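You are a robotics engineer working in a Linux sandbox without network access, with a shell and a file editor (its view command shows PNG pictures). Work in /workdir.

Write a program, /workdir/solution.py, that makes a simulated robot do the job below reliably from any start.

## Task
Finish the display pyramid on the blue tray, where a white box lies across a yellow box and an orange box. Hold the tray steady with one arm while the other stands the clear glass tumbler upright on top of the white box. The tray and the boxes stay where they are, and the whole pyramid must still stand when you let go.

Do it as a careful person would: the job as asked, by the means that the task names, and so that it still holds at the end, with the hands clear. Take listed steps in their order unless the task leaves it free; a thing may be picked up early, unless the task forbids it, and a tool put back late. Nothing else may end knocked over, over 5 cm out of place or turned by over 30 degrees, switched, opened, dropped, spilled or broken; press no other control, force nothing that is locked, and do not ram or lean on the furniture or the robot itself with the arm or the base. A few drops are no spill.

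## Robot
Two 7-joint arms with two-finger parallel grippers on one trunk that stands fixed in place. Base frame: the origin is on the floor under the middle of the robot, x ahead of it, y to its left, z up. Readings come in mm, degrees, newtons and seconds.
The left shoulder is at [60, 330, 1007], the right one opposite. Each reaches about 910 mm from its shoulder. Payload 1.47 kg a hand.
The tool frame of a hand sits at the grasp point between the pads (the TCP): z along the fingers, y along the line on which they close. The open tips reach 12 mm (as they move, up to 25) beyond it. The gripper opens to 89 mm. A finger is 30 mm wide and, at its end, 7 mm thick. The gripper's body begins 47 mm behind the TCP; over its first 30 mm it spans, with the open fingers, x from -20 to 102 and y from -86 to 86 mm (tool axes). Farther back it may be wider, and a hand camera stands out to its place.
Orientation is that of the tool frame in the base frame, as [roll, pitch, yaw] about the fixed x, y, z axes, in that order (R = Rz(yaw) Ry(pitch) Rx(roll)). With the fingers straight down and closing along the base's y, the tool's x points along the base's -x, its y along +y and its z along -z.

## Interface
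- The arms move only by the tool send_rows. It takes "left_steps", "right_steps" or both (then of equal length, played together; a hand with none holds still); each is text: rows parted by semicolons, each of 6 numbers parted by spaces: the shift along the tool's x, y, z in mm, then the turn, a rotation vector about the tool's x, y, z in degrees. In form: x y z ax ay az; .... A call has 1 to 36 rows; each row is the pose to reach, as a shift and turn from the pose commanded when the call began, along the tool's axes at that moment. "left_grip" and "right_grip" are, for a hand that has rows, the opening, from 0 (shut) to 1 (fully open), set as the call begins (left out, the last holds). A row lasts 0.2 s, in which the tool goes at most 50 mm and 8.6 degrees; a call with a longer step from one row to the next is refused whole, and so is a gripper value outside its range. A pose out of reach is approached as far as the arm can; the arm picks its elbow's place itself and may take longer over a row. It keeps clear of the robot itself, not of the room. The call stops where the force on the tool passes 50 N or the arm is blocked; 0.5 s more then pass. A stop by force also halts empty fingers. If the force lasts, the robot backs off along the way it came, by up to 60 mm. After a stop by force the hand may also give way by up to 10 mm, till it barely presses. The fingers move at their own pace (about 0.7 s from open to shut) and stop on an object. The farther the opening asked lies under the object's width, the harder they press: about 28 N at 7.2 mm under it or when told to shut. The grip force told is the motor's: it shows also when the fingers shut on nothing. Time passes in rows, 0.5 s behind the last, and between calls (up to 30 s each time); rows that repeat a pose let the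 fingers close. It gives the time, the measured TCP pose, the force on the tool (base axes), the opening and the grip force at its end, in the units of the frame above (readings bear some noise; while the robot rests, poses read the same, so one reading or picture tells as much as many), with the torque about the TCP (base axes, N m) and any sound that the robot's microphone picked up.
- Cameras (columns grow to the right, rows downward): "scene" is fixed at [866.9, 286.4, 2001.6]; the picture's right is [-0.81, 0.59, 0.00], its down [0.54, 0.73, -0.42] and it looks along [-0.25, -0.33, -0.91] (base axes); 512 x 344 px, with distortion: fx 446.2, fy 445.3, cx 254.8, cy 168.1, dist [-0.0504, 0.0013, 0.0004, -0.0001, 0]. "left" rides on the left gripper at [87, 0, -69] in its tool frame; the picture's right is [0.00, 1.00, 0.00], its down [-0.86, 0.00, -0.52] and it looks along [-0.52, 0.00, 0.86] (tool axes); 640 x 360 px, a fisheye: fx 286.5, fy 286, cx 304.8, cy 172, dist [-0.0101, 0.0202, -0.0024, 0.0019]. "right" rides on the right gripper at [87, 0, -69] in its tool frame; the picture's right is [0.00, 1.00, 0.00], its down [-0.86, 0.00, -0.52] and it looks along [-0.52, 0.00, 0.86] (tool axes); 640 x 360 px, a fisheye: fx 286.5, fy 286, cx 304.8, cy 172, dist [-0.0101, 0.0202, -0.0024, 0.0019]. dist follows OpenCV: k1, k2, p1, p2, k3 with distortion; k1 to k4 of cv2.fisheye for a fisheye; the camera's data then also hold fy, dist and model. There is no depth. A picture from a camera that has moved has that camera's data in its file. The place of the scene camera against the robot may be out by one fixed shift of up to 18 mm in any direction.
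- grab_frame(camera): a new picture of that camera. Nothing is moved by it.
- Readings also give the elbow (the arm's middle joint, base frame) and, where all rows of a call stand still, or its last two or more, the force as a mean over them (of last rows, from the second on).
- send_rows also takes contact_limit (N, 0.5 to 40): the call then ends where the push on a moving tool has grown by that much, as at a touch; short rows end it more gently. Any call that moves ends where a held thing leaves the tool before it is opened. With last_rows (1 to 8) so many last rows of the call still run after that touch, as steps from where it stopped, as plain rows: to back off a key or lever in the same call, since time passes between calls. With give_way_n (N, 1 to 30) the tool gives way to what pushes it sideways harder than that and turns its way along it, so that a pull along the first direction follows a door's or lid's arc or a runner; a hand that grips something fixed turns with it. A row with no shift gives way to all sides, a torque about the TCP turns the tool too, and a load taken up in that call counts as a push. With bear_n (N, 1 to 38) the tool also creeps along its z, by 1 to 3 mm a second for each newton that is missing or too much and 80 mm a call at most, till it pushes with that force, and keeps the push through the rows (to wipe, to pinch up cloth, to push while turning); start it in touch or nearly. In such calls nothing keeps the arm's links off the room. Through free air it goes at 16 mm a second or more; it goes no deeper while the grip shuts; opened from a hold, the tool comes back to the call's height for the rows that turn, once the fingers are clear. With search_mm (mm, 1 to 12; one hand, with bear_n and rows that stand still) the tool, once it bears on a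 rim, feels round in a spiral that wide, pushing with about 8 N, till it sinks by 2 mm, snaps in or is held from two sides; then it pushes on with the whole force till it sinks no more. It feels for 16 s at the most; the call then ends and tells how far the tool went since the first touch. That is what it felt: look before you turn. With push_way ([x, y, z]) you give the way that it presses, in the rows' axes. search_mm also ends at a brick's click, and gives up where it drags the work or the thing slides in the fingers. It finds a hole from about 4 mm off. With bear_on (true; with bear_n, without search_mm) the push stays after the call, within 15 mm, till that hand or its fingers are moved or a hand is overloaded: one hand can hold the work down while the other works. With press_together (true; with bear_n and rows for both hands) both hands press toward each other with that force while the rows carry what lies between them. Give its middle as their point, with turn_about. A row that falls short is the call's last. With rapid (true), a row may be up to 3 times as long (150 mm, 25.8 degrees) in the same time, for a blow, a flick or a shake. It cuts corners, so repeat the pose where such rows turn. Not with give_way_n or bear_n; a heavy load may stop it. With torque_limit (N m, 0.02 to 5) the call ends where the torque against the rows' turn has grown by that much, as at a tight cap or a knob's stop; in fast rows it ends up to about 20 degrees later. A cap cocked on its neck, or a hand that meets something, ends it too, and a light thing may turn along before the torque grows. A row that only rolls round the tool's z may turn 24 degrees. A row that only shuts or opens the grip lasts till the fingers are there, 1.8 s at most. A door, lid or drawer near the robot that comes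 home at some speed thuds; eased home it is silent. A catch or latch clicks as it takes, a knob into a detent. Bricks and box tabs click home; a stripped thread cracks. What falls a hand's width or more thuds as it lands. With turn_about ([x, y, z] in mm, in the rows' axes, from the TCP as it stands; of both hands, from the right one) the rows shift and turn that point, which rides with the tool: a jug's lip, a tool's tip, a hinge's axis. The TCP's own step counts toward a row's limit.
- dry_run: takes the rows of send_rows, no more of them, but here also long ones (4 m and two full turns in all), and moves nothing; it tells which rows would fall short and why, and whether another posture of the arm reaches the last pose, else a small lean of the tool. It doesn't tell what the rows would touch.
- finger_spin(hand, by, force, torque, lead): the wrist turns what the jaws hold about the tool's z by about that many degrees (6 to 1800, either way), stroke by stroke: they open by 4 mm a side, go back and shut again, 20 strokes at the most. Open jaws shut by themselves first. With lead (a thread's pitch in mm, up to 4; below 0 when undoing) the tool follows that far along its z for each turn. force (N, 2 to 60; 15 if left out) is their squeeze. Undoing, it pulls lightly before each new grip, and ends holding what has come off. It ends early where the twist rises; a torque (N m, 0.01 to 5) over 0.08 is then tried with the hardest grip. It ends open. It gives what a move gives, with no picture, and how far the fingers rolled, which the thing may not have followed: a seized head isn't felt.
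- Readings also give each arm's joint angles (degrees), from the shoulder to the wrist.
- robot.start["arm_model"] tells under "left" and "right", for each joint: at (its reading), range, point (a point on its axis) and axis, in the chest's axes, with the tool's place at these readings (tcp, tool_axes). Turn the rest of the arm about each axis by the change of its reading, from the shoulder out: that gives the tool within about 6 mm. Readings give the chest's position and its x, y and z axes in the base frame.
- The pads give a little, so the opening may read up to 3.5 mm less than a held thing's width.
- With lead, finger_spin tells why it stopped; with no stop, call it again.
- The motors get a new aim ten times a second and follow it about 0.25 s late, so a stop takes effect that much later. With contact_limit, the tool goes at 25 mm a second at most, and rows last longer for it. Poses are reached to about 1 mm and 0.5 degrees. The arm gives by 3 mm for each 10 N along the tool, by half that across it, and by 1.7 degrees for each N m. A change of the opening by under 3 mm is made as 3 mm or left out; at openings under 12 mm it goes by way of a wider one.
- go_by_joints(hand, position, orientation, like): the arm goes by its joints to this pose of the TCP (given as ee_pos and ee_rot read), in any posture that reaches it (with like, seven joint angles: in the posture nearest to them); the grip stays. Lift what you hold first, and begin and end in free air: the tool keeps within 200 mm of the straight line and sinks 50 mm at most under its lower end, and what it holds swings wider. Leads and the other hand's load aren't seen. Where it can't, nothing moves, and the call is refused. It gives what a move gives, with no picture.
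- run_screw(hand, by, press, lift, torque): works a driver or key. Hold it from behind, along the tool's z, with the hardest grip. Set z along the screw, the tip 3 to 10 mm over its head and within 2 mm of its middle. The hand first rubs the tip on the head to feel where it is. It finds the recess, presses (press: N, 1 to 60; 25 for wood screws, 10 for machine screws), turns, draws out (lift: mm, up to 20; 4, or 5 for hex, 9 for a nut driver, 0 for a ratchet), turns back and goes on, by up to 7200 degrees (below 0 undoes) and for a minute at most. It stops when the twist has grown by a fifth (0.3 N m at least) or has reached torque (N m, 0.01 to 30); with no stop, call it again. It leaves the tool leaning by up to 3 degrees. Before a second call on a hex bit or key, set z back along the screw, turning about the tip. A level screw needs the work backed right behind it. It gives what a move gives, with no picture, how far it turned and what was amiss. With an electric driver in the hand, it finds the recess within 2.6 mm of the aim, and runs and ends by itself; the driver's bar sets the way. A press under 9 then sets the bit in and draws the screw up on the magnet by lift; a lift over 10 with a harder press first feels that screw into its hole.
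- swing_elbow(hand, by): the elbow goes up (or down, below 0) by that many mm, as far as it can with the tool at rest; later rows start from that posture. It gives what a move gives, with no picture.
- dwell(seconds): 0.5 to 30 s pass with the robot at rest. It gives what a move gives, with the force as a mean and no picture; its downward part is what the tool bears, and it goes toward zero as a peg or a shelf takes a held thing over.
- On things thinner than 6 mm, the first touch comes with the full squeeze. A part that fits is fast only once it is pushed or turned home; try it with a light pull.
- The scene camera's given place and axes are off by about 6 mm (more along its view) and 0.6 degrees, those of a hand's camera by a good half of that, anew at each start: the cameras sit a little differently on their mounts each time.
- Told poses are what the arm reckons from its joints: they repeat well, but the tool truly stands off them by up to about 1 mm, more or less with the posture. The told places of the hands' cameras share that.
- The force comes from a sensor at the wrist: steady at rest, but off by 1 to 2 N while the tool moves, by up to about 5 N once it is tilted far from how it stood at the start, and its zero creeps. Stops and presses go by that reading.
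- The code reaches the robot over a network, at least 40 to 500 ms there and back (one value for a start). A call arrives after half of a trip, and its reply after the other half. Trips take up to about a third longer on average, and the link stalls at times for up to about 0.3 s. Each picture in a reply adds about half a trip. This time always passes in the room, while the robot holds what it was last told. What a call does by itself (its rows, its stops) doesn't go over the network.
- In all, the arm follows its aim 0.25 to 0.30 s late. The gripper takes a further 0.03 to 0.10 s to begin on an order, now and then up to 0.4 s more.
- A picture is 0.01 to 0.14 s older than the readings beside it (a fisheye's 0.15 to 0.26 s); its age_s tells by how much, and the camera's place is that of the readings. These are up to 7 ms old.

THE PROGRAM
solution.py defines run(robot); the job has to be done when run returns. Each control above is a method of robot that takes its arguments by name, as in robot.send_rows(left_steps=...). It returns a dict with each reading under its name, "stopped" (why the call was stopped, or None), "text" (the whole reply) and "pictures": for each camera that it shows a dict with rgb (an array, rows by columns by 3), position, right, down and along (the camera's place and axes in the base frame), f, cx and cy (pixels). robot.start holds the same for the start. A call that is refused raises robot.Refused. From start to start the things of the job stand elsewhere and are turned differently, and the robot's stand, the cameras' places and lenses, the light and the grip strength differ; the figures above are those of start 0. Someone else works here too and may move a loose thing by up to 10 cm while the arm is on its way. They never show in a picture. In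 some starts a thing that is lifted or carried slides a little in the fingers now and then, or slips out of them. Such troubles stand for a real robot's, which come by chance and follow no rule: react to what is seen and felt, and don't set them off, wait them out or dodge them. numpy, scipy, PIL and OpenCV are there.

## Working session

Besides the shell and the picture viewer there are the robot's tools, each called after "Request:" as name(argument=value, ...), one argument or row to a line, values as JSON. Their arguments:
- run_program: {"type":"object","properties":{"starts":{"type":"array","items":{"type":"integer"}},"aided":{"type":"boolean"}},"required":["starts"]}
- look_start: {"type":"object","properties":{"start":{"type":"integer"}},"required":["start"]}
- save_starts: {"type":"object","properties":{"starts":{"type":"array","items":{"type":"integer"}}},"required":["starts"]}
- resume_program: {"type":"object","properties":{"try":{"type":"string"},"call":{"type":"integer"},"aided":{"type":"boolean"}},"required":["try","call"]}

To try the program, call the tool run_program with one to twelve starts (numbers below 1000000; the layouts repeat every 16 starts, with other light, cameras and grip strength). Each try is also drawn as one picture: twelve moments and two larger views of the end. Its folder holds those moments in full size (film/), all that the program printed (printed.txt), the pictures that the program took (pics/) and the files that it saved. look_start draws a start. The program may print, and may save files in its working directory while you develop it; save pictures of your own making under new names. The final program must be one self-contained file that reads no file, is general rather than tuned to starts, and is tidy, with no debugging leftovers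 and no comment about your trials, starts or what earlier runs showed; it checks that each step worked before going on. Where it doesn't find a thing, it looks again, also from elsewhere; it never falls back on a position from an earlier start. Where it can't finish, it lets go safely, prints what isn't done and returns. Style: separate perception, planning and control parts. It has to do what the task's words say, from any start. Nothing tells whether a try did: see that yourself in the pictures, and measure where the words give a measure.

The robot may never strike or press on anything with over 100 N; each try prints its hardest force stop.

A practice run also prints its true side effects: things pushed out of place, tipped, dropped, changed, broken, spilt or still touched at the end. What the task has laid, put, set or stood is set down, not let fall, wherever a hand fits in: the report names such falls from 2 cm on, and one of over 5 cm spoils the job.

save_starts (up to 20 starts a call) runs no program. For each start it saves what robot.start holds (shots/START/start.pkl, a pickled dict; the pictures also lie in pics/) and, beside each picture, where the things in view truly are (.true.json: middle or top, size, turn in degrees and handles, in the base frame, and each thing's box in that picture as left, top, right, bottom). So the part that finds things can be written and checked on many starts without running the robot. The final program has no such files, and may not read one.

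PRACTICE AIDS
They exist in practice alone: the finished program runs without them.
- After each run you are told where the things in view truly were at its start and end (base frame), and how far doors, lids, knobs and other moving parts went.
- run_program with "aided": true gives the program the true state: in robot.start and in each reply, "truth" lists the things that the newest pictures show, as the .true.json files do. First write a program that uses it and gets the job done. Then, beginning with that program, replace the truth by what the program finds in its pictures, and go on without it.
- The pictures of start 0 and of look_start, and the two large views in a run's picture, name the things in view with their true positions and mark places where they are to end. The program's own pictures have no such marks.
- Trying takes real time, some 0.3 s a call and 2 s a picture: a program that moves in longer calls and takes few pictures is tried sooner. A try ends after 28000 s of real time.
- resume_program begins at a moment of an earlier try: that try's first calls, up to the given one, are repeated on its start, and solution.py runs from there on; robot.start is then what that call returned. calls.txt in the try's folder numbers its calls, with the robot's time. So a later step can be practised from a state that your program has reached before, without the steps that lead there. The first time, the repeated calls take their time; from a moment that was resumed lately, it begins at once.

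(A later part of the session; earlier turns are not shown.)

View /workdir/dev/m_scene0.png

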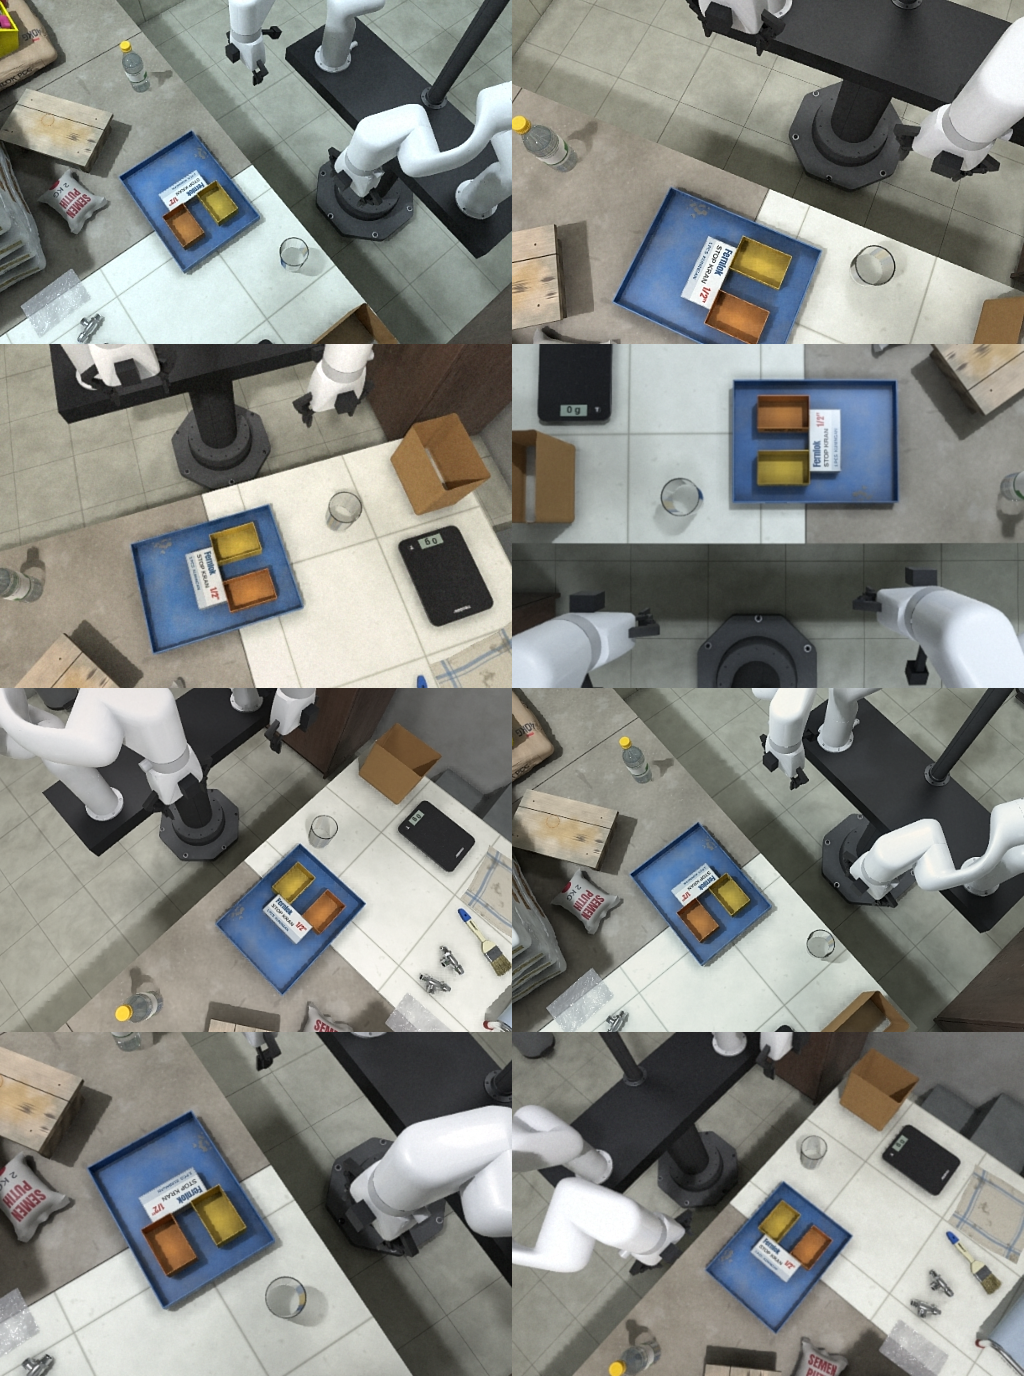

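View /workdir/dev/m_scene1.png

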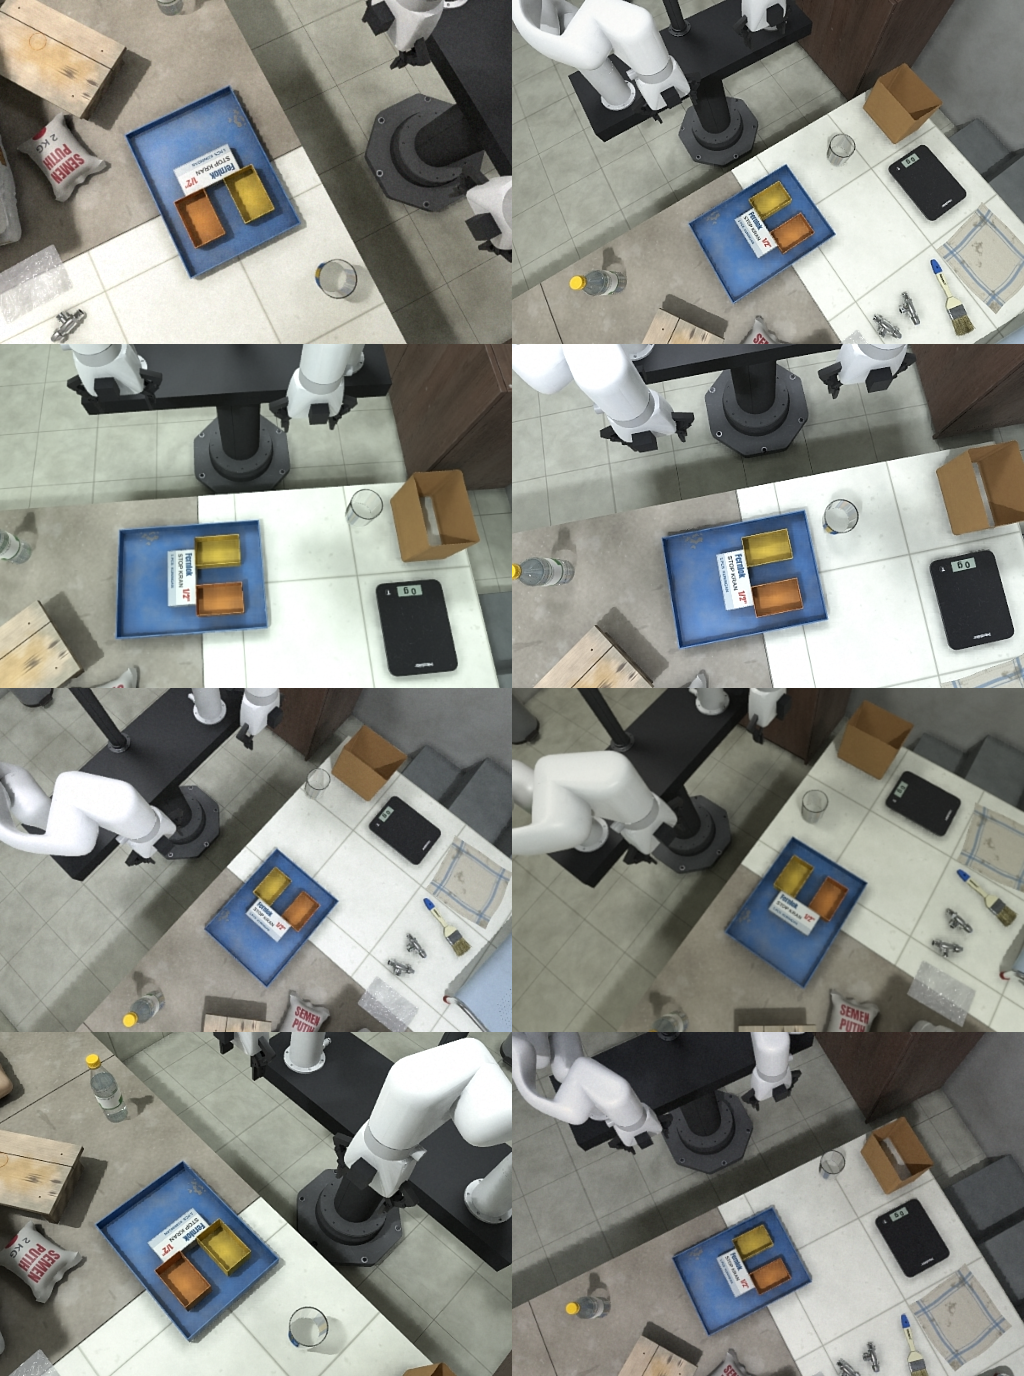

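View /workdir/dev/m_left0.png

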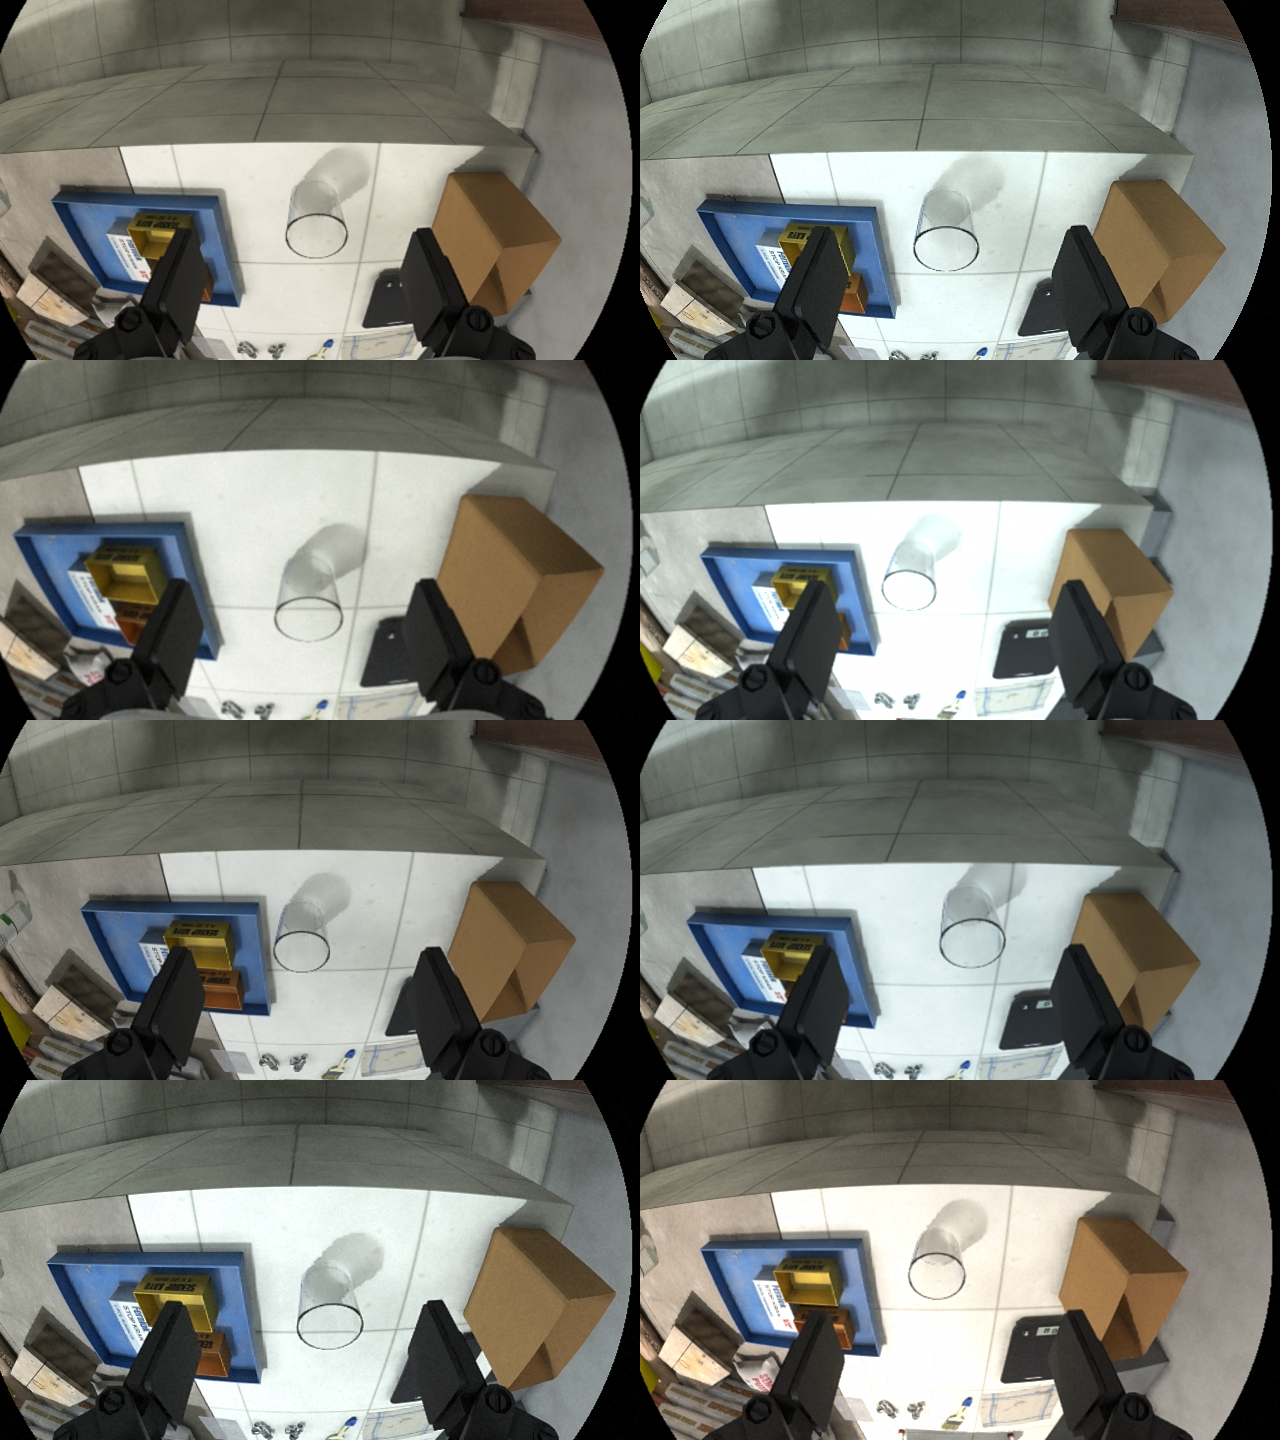

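View /workdir/dev/m_right0.png

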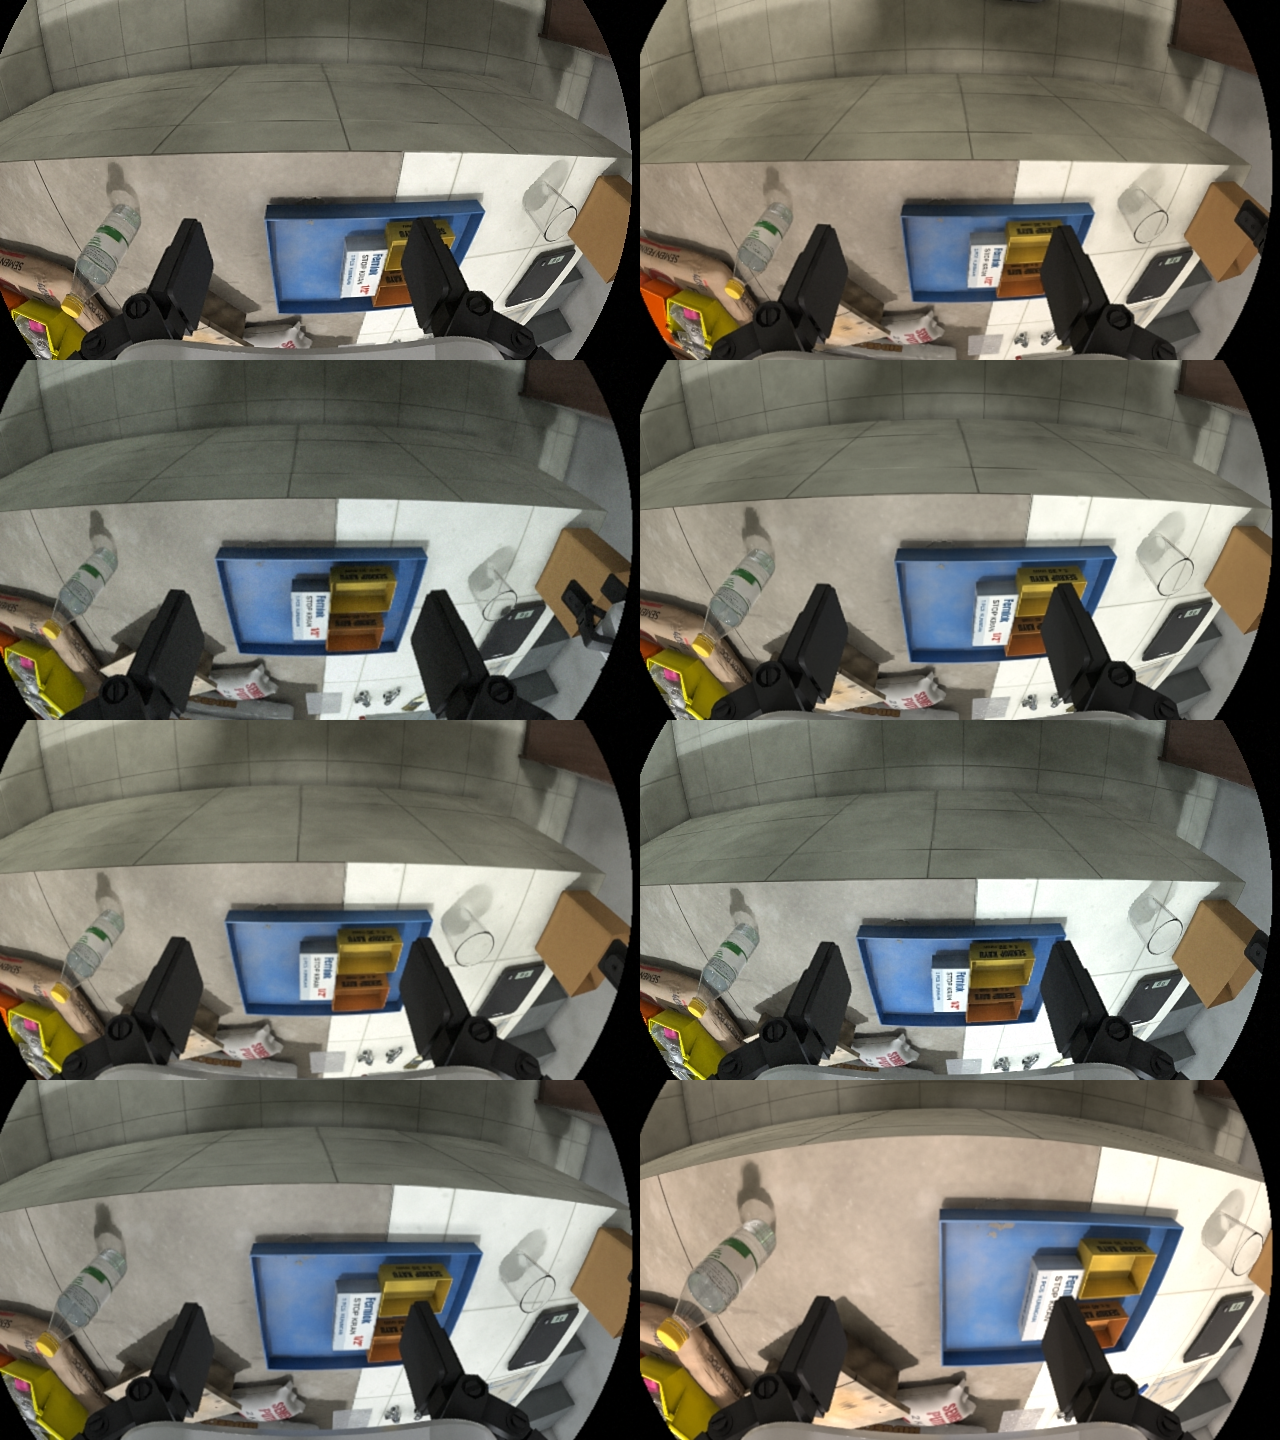

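```bash
cd /workdir; python3 -c "
import pickle,cv2,numpy as np
def P(s,c): return pickle.load(open(f'shots/{s}/start.pkl','rb'))['pictures'][c]['rgb']
a=cv2.resize(P(6,'left')[140:290,260:410],None,fx=4,fy=4,interpolation=cv2.INTER_CUBIC)
b=cv2.resize(P(7,'right')[130:280,360:510],None,fx=4,fy=4,interpolation=cv2.INTER_CUBIC)
c=cv2.resize(P(3,'right')[130:280,480:630],None,fx=4,fy=4,interpolation=cv2.INTER_CUBIC)
d=cv2.resize(P(4,'right')[180:330,270:420],None,fx=4,fy=4,interpolation=cv2.INTER_CUBIC)
cv2.imwrite('dev/z.png',np.vstack([np.hstack([a,b]),np.hstack([c,d])])[...,::-1])
for s in range(16):
    d=pickle.load(open(f'shots/{s}/start.pkl','rb'))
    print(s,d['left_joint angles'],d['right_joint angles'])
"
```

```text
0 [27.1, -5.8, 1.9, 117.6, 0.2, 68.4, -151.1] [70.4, -39.3, -55.3, 130.3, -32.3, 76.9, -149.7]
1 [40.0, -8.6, -12.4, 122.9, -2.0, 65.5, -151.4] [73.8, -42.1, -42.3, 126.2, -26.9, 87.9, -139.0]
2 [120.9, -30.2, -91.7, 111.6, -32.3, 70.6, -139.2] [83.5, -26.7, -48.9, 117.0, -20.1, 81.8, -139.2]
3 [39.2, -17.5, -15.0, 121.3, -4.5, 75.8, -154.0] [87.9, -38.4, -60.4, 122.2, -33.2, 80.9, -140.3]
4 [27.7, -5.7, 2.0, 111.1, 0.2, 74.5, -150.3] [81.0, -31.2, -47.3, 120.5, -22.6, 82.4, -138.7]
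5 [46.6, -8.1, -17.8, 120.0, -2.6, 67.8, -150.1] [77.0, -38.2, -45.8, 127.4, -26.7, 82.2, -138.0]
6 [26.9, -4.8, 2.3, 120.2, 0.2, 64.8, -150.8] [87.7, -38.5, -60.1, 123.0, -33.1, 80.5, -139.8]
7 [39.5, -14.6, -13.7, 115.2, -3.5, 79.1, -153.1] [-84.2, 39.7, 101.8, 116.2, -39.9, 77.2, -148.3]
8 [39.8, -11.7, -13.2, 121.4, -2.8, 70.0, -152.2] [81.6, -27.5, -48.8, 121.5, -20.8, 78.4, -139.4]
9 [44.1, -17.4, -7.2, 118.5, -2.3, 78.9, -142.4] [81.1, -28.9, -48.8, 123.1, -21.9, 77.7, -139.2]
10 [40.0, -10.1, -12.7, 121.3, -2.4, 68.6, -151.7] [78.1, -36.3, -44.6, 121.5, -24.5, 86.4, -138.7]
11 [40.0, -11.3, -13.1, 119.8, -2.7, 71.3, -151.9] [77.7, -28.8, -58.0, 129.5, -26.0, 68.9, -146.9]
12 [36.8, -25.0, -16.9, 129.0, -7.2, 75.1, -156.7] [82.7, -23.4, -49.6, 119.4, -18.1, 76.9, -140.3]
13 [39.1, -13.6, -14.1, 125.4, -3.6, 67.7, -153.3] [91.7, -46.3, -57.4, 122.6, -37.4, 87.4, -133.3]
14 [40.4, -10.5, -12.8, 117.8, -2.4, 72.4, -151.5] [78.9, -34.6, -46.1, 123.1, -24.3, 83.1, -138.5]
15 [40.4, -10.3, -12.7, 117.6, -2.4, 72.5, -151.4] [79.3, -34.1, -46.4, 122.9, -24.2, 82.7, -138.5]
```

View /workdir/dev/z.png

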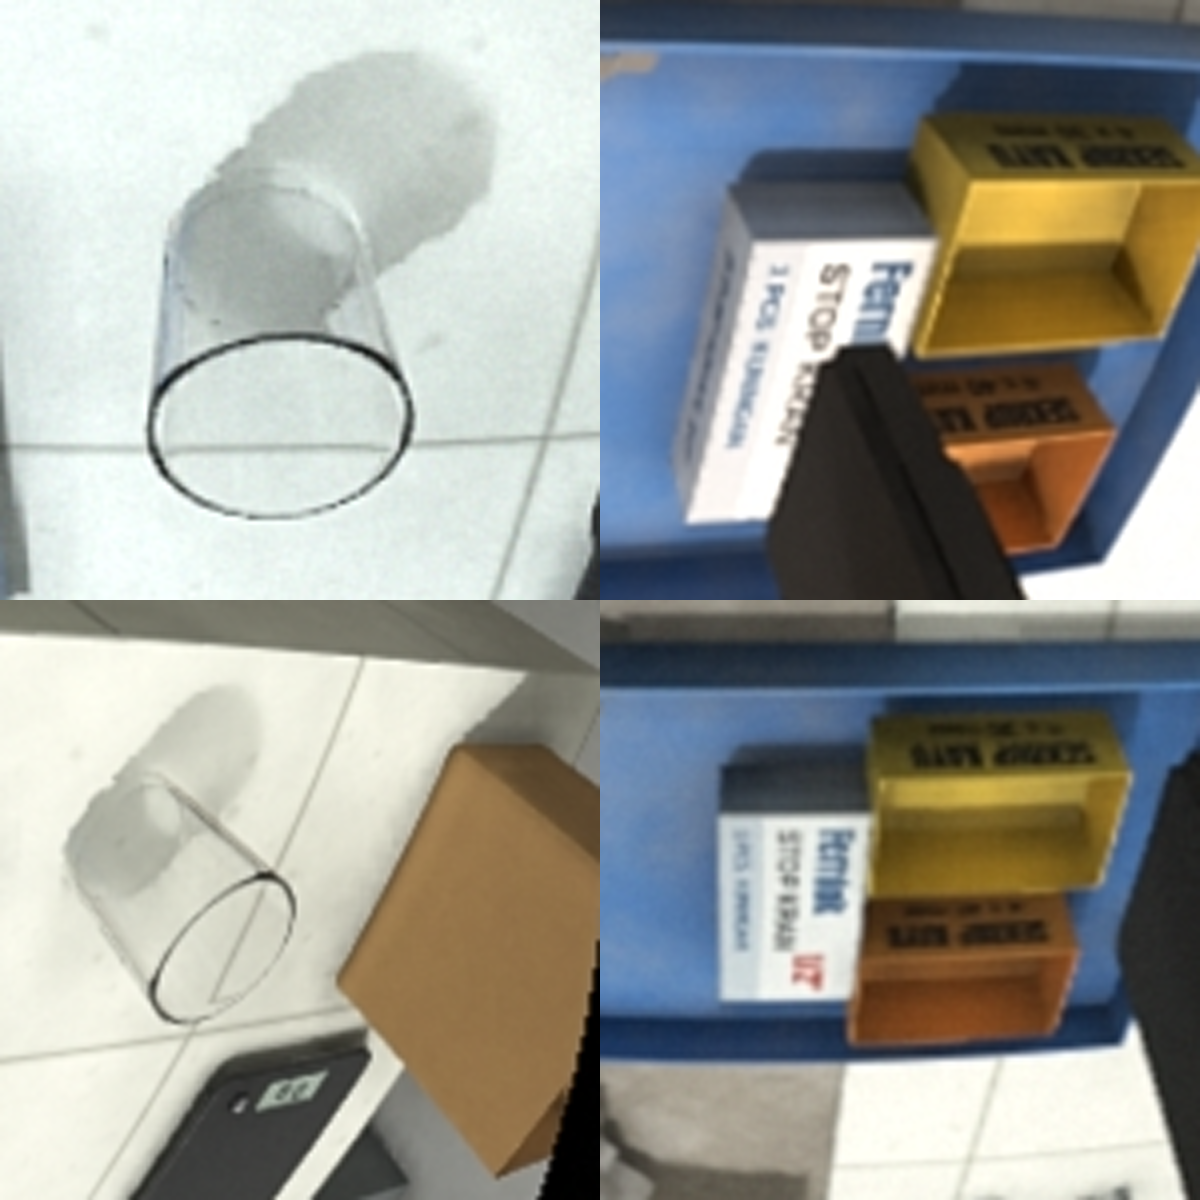

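```bash
cd /workdir; cat > dev/common.py <<'EOF'
import pickle, json, numpy as np, cv2
def start(s): return pickle.load(open(f'/workdir/shots/{s}/start.pkl','rb'))
def truth(s):
    th={}
    for c in ['scene','left','right']:
        for t in json.load(open(f'/workdir/shots/{s}/pics/000_{c}.true.json'))['things']: th[t['name']]=t
    return th
def K(p): return np.array([[p['f'],0,p['cx']],[0,p['fy'],p['cy']],[0,0,1.]])
def back(p,uv,z):
    uv=np.array(uv,float).reshape(-1,1,2)
    n=(cv2.fisheye.undistortPoints(uv,K(p),np.array(p['dist'])) if p['model']=='fisheye' else cv2.undistortPoints(uv,K(p),np.array(p['dist']))).reshape(-1,2)
    d=np.c_[n,np.ones(len(n))]@np.array([p['right'],p['down'],p['along']])
    return p['position']+d*((z-p['position'][2])/d[:,2])[:,None]
EOF
cd dev; python3 -c "
from common import *
p=start(9)['pictures']['scene']
print('cabinet floor',back(p,[(833-512,113),(905-512,62),(803-512,58)],0))
print('counter',back(p,[(731-512,169),(915-512,70),(1020-512,180)],720))
p=start(4)['pictures']['scene']
print('cabinet floor',back(p,[(325,778-688),(285,742-688),(360,745-688)],0))
print('counter',back(p,[(245,868-688),(392,722-688)],720))
p=start(0)['pictures']['left']
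print('cab', back(p,[(462,15),(520,25),(560,35)],0))
for s in range(16):
    t=truth(s); g=np.array(t['tumbler']['centre'][:2]); w=np.array(t['valve box']['centre'][:2])
    L=np.array([60,330]);R=np.array([60,-330])
    print(s,'tumbler L %.0f R %.0f'%(np.linalg.norm(g-L),np.linalg.norm(g-R)),' box L %.0f R %.0f'%(np.linalg.norm(w-L),np.linalg.norm(w-R)), 'rel',g-np.array(t['stock tray']['centre'][:2]))
for th in range(0,80,5):
    a=np.radians(th); h=247*np.sin(a)+76*np.cos(a); v=247*np.cos(a)-76*np.sin(a)
    print(th,[round(np.sqrt(649**2-(z+v-1007)**2)+h) for z in (745,790,830,900)])
"
```

```text
cabinet floor [[ 279.96317814  663.01776182    0.        ]
 [ 224.2141047  1316.13430347    0.        ]
 [-167.24082887  748.69596564    0.        ]]
counter [[ 529.23930978 -124.91737166  720.        ]
 [ 557.65379096  670.73498237  720.        ]
 [1088.18904407  676.88492134  720.        ]]
cabinet floor [[ 297.81506718  746.40840124    0.        ]
 [ -67.90238776  765.76642353    0.        ]
 [ 289.52224744 1106.29257478    0.        ]]
counter [[ 550.76447363 -154.36487722  720.        ]
 [ 518.39286128  660.56426146  720.        ]]
cab [[ 293.25448558  724.37535874    0.        ]
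 [ 274.02146848 1031.09467703    0.        ]
 [ 259.829583   1304.01091683    0.        ]]
0 tumbler L 589 R 720  box L 882 R 699 rel [-136.  330.]
1 tumbler L 586 R 721  box L 852 R 708 rel [-138.  284.]
2 tumbler L 651 R 823  box L 852 R 708 rel [-54. 343.]
3 tumbler L 597 R 730  box L 852 R 708 rel [-126.  283.]
4 tumbler L 625 R 723  box L 852 R 708 rel [-109.  250.]
5 tumbler L 556 R 720  box L 882 R 699 rel [-161.  359.]
6 tumbler L 587 R 729  box L 812 R 660 rel [-84. 292.]
7 tumbler L 547 R 711  box L 812 R 660 rel [-121.  306.]
8 tumbler L 620 R 775  box L 893 R 757 rel [-143.  314.]
9 tumbler L 630 R 811  box L 852 R 708 rel [-74. 348.]
10 tumbler L 504 R 804  box L 812 R 660 rel [-137.  447.]
11 tumbler L 636 R 735  box L 852 R 708 rel [-96. 253.]
12 tumbler L 510 R 846  box L 824 R 721 rel [-180.  445.]
13 tumbler L 589 R 734  box L 852 R 708 rel [-131.  296.]
14 tumbler L 584 R 806  box L 782 R 674 rel [-64. 334.]
15 tumbler L 578 R 825  box L 893 R 757 rel [-166.  413.]
0 [725, 724, 721, 710]
5 [746, 746, 743, 733]
10 [766, 767, 765, 755]
15 [785, 786, 785, 777]
20 [802, 805, 804, 797]
25 [818, 822, 822, 817]
30 [833, 837, 838, 835]
35 [845, 850, 853, 851]
40 [854, 861, 865, 865]
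45 [862, 870, 875, 877]
50 [867, 877, 883, 887]
55 [869, 880, 888, 894]
60 [868, 881, 890, 899]
65 [864, 879, 889, 901]
70 [857, 874, 886, 900]
75 [848, 866, 880, 897]
```

```bash
cd /workdir; cat > solution.py <<'EOF'
import numpy as np, pickle
from scipy.spatial.transform import Rotation as Rot
SH={'left':np.array([60,330.]),'right':np.array([60,-330.])}
def frame(heading,tilt,flip=True):
    h=np.array([np.cos(heading),np.sin(heading),0]); t=np.radians(tilt); up=np.array([0,0,1.])
    z=h*np.sin(t)-up*np.cos(t); x=h*np.cos(t)+up*np.sin(t)
    if not flip: x=-x
    return np.c_[x,np.cross(z,x),z]
def head(hand,p): d=np.array(p[:2])-SH[hand]; return np.arctan2(d[1],d[0])
def run(robot):
    log=[]; S={'r':robot.start}; truth={}
    def note(tag,r):
        S['r']=r if 'left_ee_pos' in r else S['r']
        for t in (r.get('truth') or {}).get('things',[]) if isinstance(r.get('truth'),dict) else (r.get('truth') or []): truth[t['name']]=t
        log.append((tag,r)); print('##',tag,list(r.get('pictures',{}).keys())); print(r['text']); 
        pickle.dump(log,open('log.pkl','wb'))
        return r
    def pose(h): r=S['r']; return np.array(r[h+'_ee_pos']),Rot.from_euler('xyz',r[h+'_ee_rot'],degrees=True).as_matrix()
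    def move(tag,h,p,R=None,grip=None,step=30,**kw):
        p0,R0=pose(h); R=R0 if R is None else R
        d=R0.T@(np.array(p)-p0); w=Rot.from_matrix(R0.T@R).as_rotvec(degrees=True)
        n=int(min(36,max(2,np.ceil(max(np.linalg.norm(d)/step,np.linalg.norm(w)/5.4)))))
        s=(1-np.cos(np.pi*np.arange(1,n+1)/n))/2
        a={h+'_steps':';'.join(' '.join('%.2f'%v for v in np.r_[d*k,w*k]) for k in s)}
        if grip is not None: a[h+'_grip']=grip
        return note(tag,robot.send_rows(**a,**kw))
    def joints(tag,h,p,R,**kw):
        return note(tag,robot.go_by_joints(hand=h,position=list(map(float,p)),orientation=list(map(float,Rot.from_matrix(R).as_euler('xyz',degrees=True))),**kw))
    def grab(tag,c): return note(tag,robot.grab_frame(camera=c))
    note('start',robot.start)
    T=np.array(truth['tumbler']['centre']); W=np.array(truth['valve box']['centre']); Y=np.array(truth['stock tray']['centre'])
    joints('park','left',[420,400,1050],frame(head('left',[420,400]),20))
    hw=head('right',W); Rw=frame(hw,45); uw=np.array([np.cos(hw),np.sin(hw),0])
    joints('overtray','right',[W[0]-100*uw[0],W[1]-100*uw[1],980],Rw)
    grab('overtray','right')
    ht=head('right',T); Rt=frame(ht,45); u=np.array([np.cos(ht),np.sin(ht),0])
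    g=np.array([T[0],T[1],812-20])
    move('hover','right',g-70*u+[0,0,130],Rt)
    T=np.array(truth['tumbler']['centre']); g=np.array([T[0],T[1],812-20])
    move('pre','right',g-40*u+[0,0,45],Rt)
    T=np.array(truth['tumbler']['centre']); g=np.array([T[0],T[1],812-20])
    move('in','right',g-2*u,Rt,contact_limit=6)
    move('close','right',g-2*u,Rt,grip=0.7)
    move('close2','right',g-2*u,Rt)
    move('lift','right',g-2*u+[0,0,65],Rt)
    note('dwell',robot.dwell(seconds=0.5))
    pl=np.array([W[0],W[1]-2,759+72])-2*uw
    move('carry','right',pl+[0,0,24],Rw,step=25)
    hp=np.array([Y[0]-85,Y[1]+179,742]); Rh=frame(0,25)
    move('lhover','left',hp+[-20,0,120],Rh,grip=0.4)
    move('ldown1','left',hp+[0,0,50],Rh)
    move('ldown','left',hp+[0,0,10],Rh,contact_limit=6)
    move('lclose','left',hp+[0,0,10],Rh,grip=0)
    move('lclose2','left',hp+[0,0,10],Rh)
    move('down','right',pl+[0,0,-6],Rw,step=2,contact_limit=3)
    note('dwell',robot.dwell(seconds=0.5))
    move('open','right',pose('right')[0],grip=1)
    move('back','right',pose('right')[0]-40*uw+[0,0,45])
    move('back2','right',pose('right')[0]-60*uw+[0,0,60])
    move('lopen','left',pose('left')[0],grip=0.4)
    move('lup','left',pose('left')[0]+[-50,20,150])
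    grab('end','scene')
EOF
```

```text
(no output)
```

Request:
run_program(
  starts=[0],
  aided=true,
)

```text
start 0: the program ran to its end; ended at 47 s after 24 calls; force stops 0; side effects: none; picture: runs/003_start0/film.png
truly, at the start (base frame, mm): stock tray middle [750.0, -200.0, 737.0], turned -90.0 degrees; tumbler middle [614.0, 130.0, 766.0], turned 81.0 degrees; valve box middle [750.0, -220.0, 741.0], turned 0.0 degrees; lid middle [650.0, -650.0, 930.0], turned -90.0 degrees; valve box lid middle [750.0, -223.0, 758.0], turned to -0.0 degrees (shut 0.0, open 170.0); box of 30 mm screws middle [690.0, -130.0, 745.0], turned -90.0 degrees; paper bag middle [660.0, 400.0, 796.0]; water bottle middle [650.0, -650.0, 826.0], turned -90.0 degrees
truly, at the end (base frame, mm): stock tray middle [752.0, -200.0, 737.0], turned -90.0 degrees; tumbler middle [588.0, 62.0, 766.0], turned 73.0 degrees; valve box middle [752.0, -221.0, 741.0], turned 0.0 degrees; valve box lid middle [752.0, -224.0, 758.0], turned to -0.0 degrees (shut 0.0, open 170.0); box of 30 mm screws middle [692.0, -130.0, 745.0], turned -90.0 degrees; box of 40 mm screws middle [812.0, -130.0, 745.0], turned -90.0 degrees; kitchen scale tare button middle [824.0, 285.0, 739.0], slid to -0.0 (shut 0.0, open 2.0); lid middle [650.0, -650.0, 930.0], turned -90.0 degrees; paper bag middle [660.0, 400.0, 796.0]; water bottle middle [650.0, -650.0, 826.0], turned -90.0 degrees
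truly, parts that move: valve box lid turns from 0 (shut) to 170 (open) degrees: -0 at the start, -0 to -0 on the way, -0 at the end; kitchen scale tare button slides from 0 (shut) to 2 (open) mm: -0 at the start, -0 to -0 on the way, -0 at the end
bout the tool's z of: [320.0, -280.0]
chest position: [-0.7, -0.2, 1006.9]
chest axes: [[1.0, 0.0, 0.0008], [0.0, 1.0, -0.0001], [-0.0008, 0.0001, 1.0]]
## back2 []
t: 42.4
left_ee_pos: [668.3, -23.0, 762.5]
left_ee_rot: [179.7, -26.4, 0.1]
left_force: [-5.0, 1.5, 31.2]
left_wrist_torque: [0.15, -0.13, -0.21]
left_width: 3.1
left_gripper_force: 25.4
left_joint angles: [-103.2, -73.1, 118.3, 84.4, 67.8, 38.7, 1.8]
left_elbow: [171.0, 60.9, 1068.0]
right_ee_pos: [649.2, -237.8, 928.8]
right_ee_rot: [-179.8, -44.9, 9.1]
right_force: [0.1, -0.1, -0.6]
right_wrist_torque: [0.01, -0.06, 0.01]
right_width: 88.9
right_gripper_force: 0.0
right_joint angles: [4.9, 11.4, 8.4, 132.5, 23.8, -9.3, -21.9]
right_elbow: [168.0, -313.0, 1284.1]
right joints allow a turn about the tool's z of: [250.0, -240.0]
chest position: [-0.6, -0.2, 1006.9]
chest axes: [[1.0, -0.0001, 0.0008], [0.0001, 1.0, 0.0], [-0.0008, 0.0, 1.0]]
## lopen []
t: 44.8
left_ee_pos: [667.9, -22.9, 762.3]
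left_ee_rot: [179.8, -26.4, 0.0]
left_force: [0.1, -0.1, 0.7]
left_mean force: [0.3, -0.19, 1.09]
left_wrist_torque: [0.0, 0.07, 0.0]
left_width: 35.9
left_gripper_force: 0.1
left_joint angles: [-103.0, -72.9, 118.3, 84.7, 67.7, 38.6, 1.7]
left_elbow: [170.2, 60.1, 1069.0]
right_ee_pos: [650.3, -237.4, 928.3]
right_ee_rot: [-179.8, -44.8, 9.1]
right_force: [-0.1, 0.1, -0.6]
right_mean force: [0.02, -0.1, -0.83]
right_wrist_torque: [-0.01, -0.08, -0.02]
right_width: 88.9
right_gripper_force: 0.0
right_joint angles: [5.0, 11.4, 8.3, 132.4, 23.8, -9.3, -21.9]
right_elbow: [168.0, -313.0, 1284.1]
left joints allow a turn about the tool's z of: [230.0, -170.0]
chest position: [-0.0, 0.0, 1007.0]
chest axes: [[1.0, 0.0, 0.0], [0.0, 1.0, 0.0], [0.0, 0.0, 1.0]]
## lup []
t: 46.7
left_ee_pos: [618.4, -0.8, 888.9]
left_ee_rot: [-180.0, -24.3, 0.4]
left_force: [-0.3, 0.0, 0.7]
left_wrist_torque: [-0.01, 0.0, 0.0]
left_width: 35.9
left_gripper_force: 0.1
left_joint angles: [-90.0, -58.6, 105.4, 98.2, 58.8, 48.3, 1.7]
left_elbow: [110.1, 73.1, 1148.1]
right_ee_pos: [650.3, -237.4, 928.3]
right_ee_rot: [-179.8, -44.8, 9.1]
right_force: [0.3, -0.2, -0.9]
right_wrist_torque: [0.03, -0.07, 0.02]
right_width: 88.9
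right_gripper_force: 0.1
right_joint angles: [5.0, 11.4, 8.3, 132.4, 23.8, -9.3, -21.9]
right_elbow: [168.0, -313.0, 1284.1]
left joints allow a turn about the tool's z of: [220.0, -180.0]
chest position: [-0.0, 0.0, 1007.0]
chest axes: [[1.0, 0.0, 0.0], [0.0, 1.0, 0.0], [0.0, 0.0, 1.0]]
## end ['scene']
taken
```

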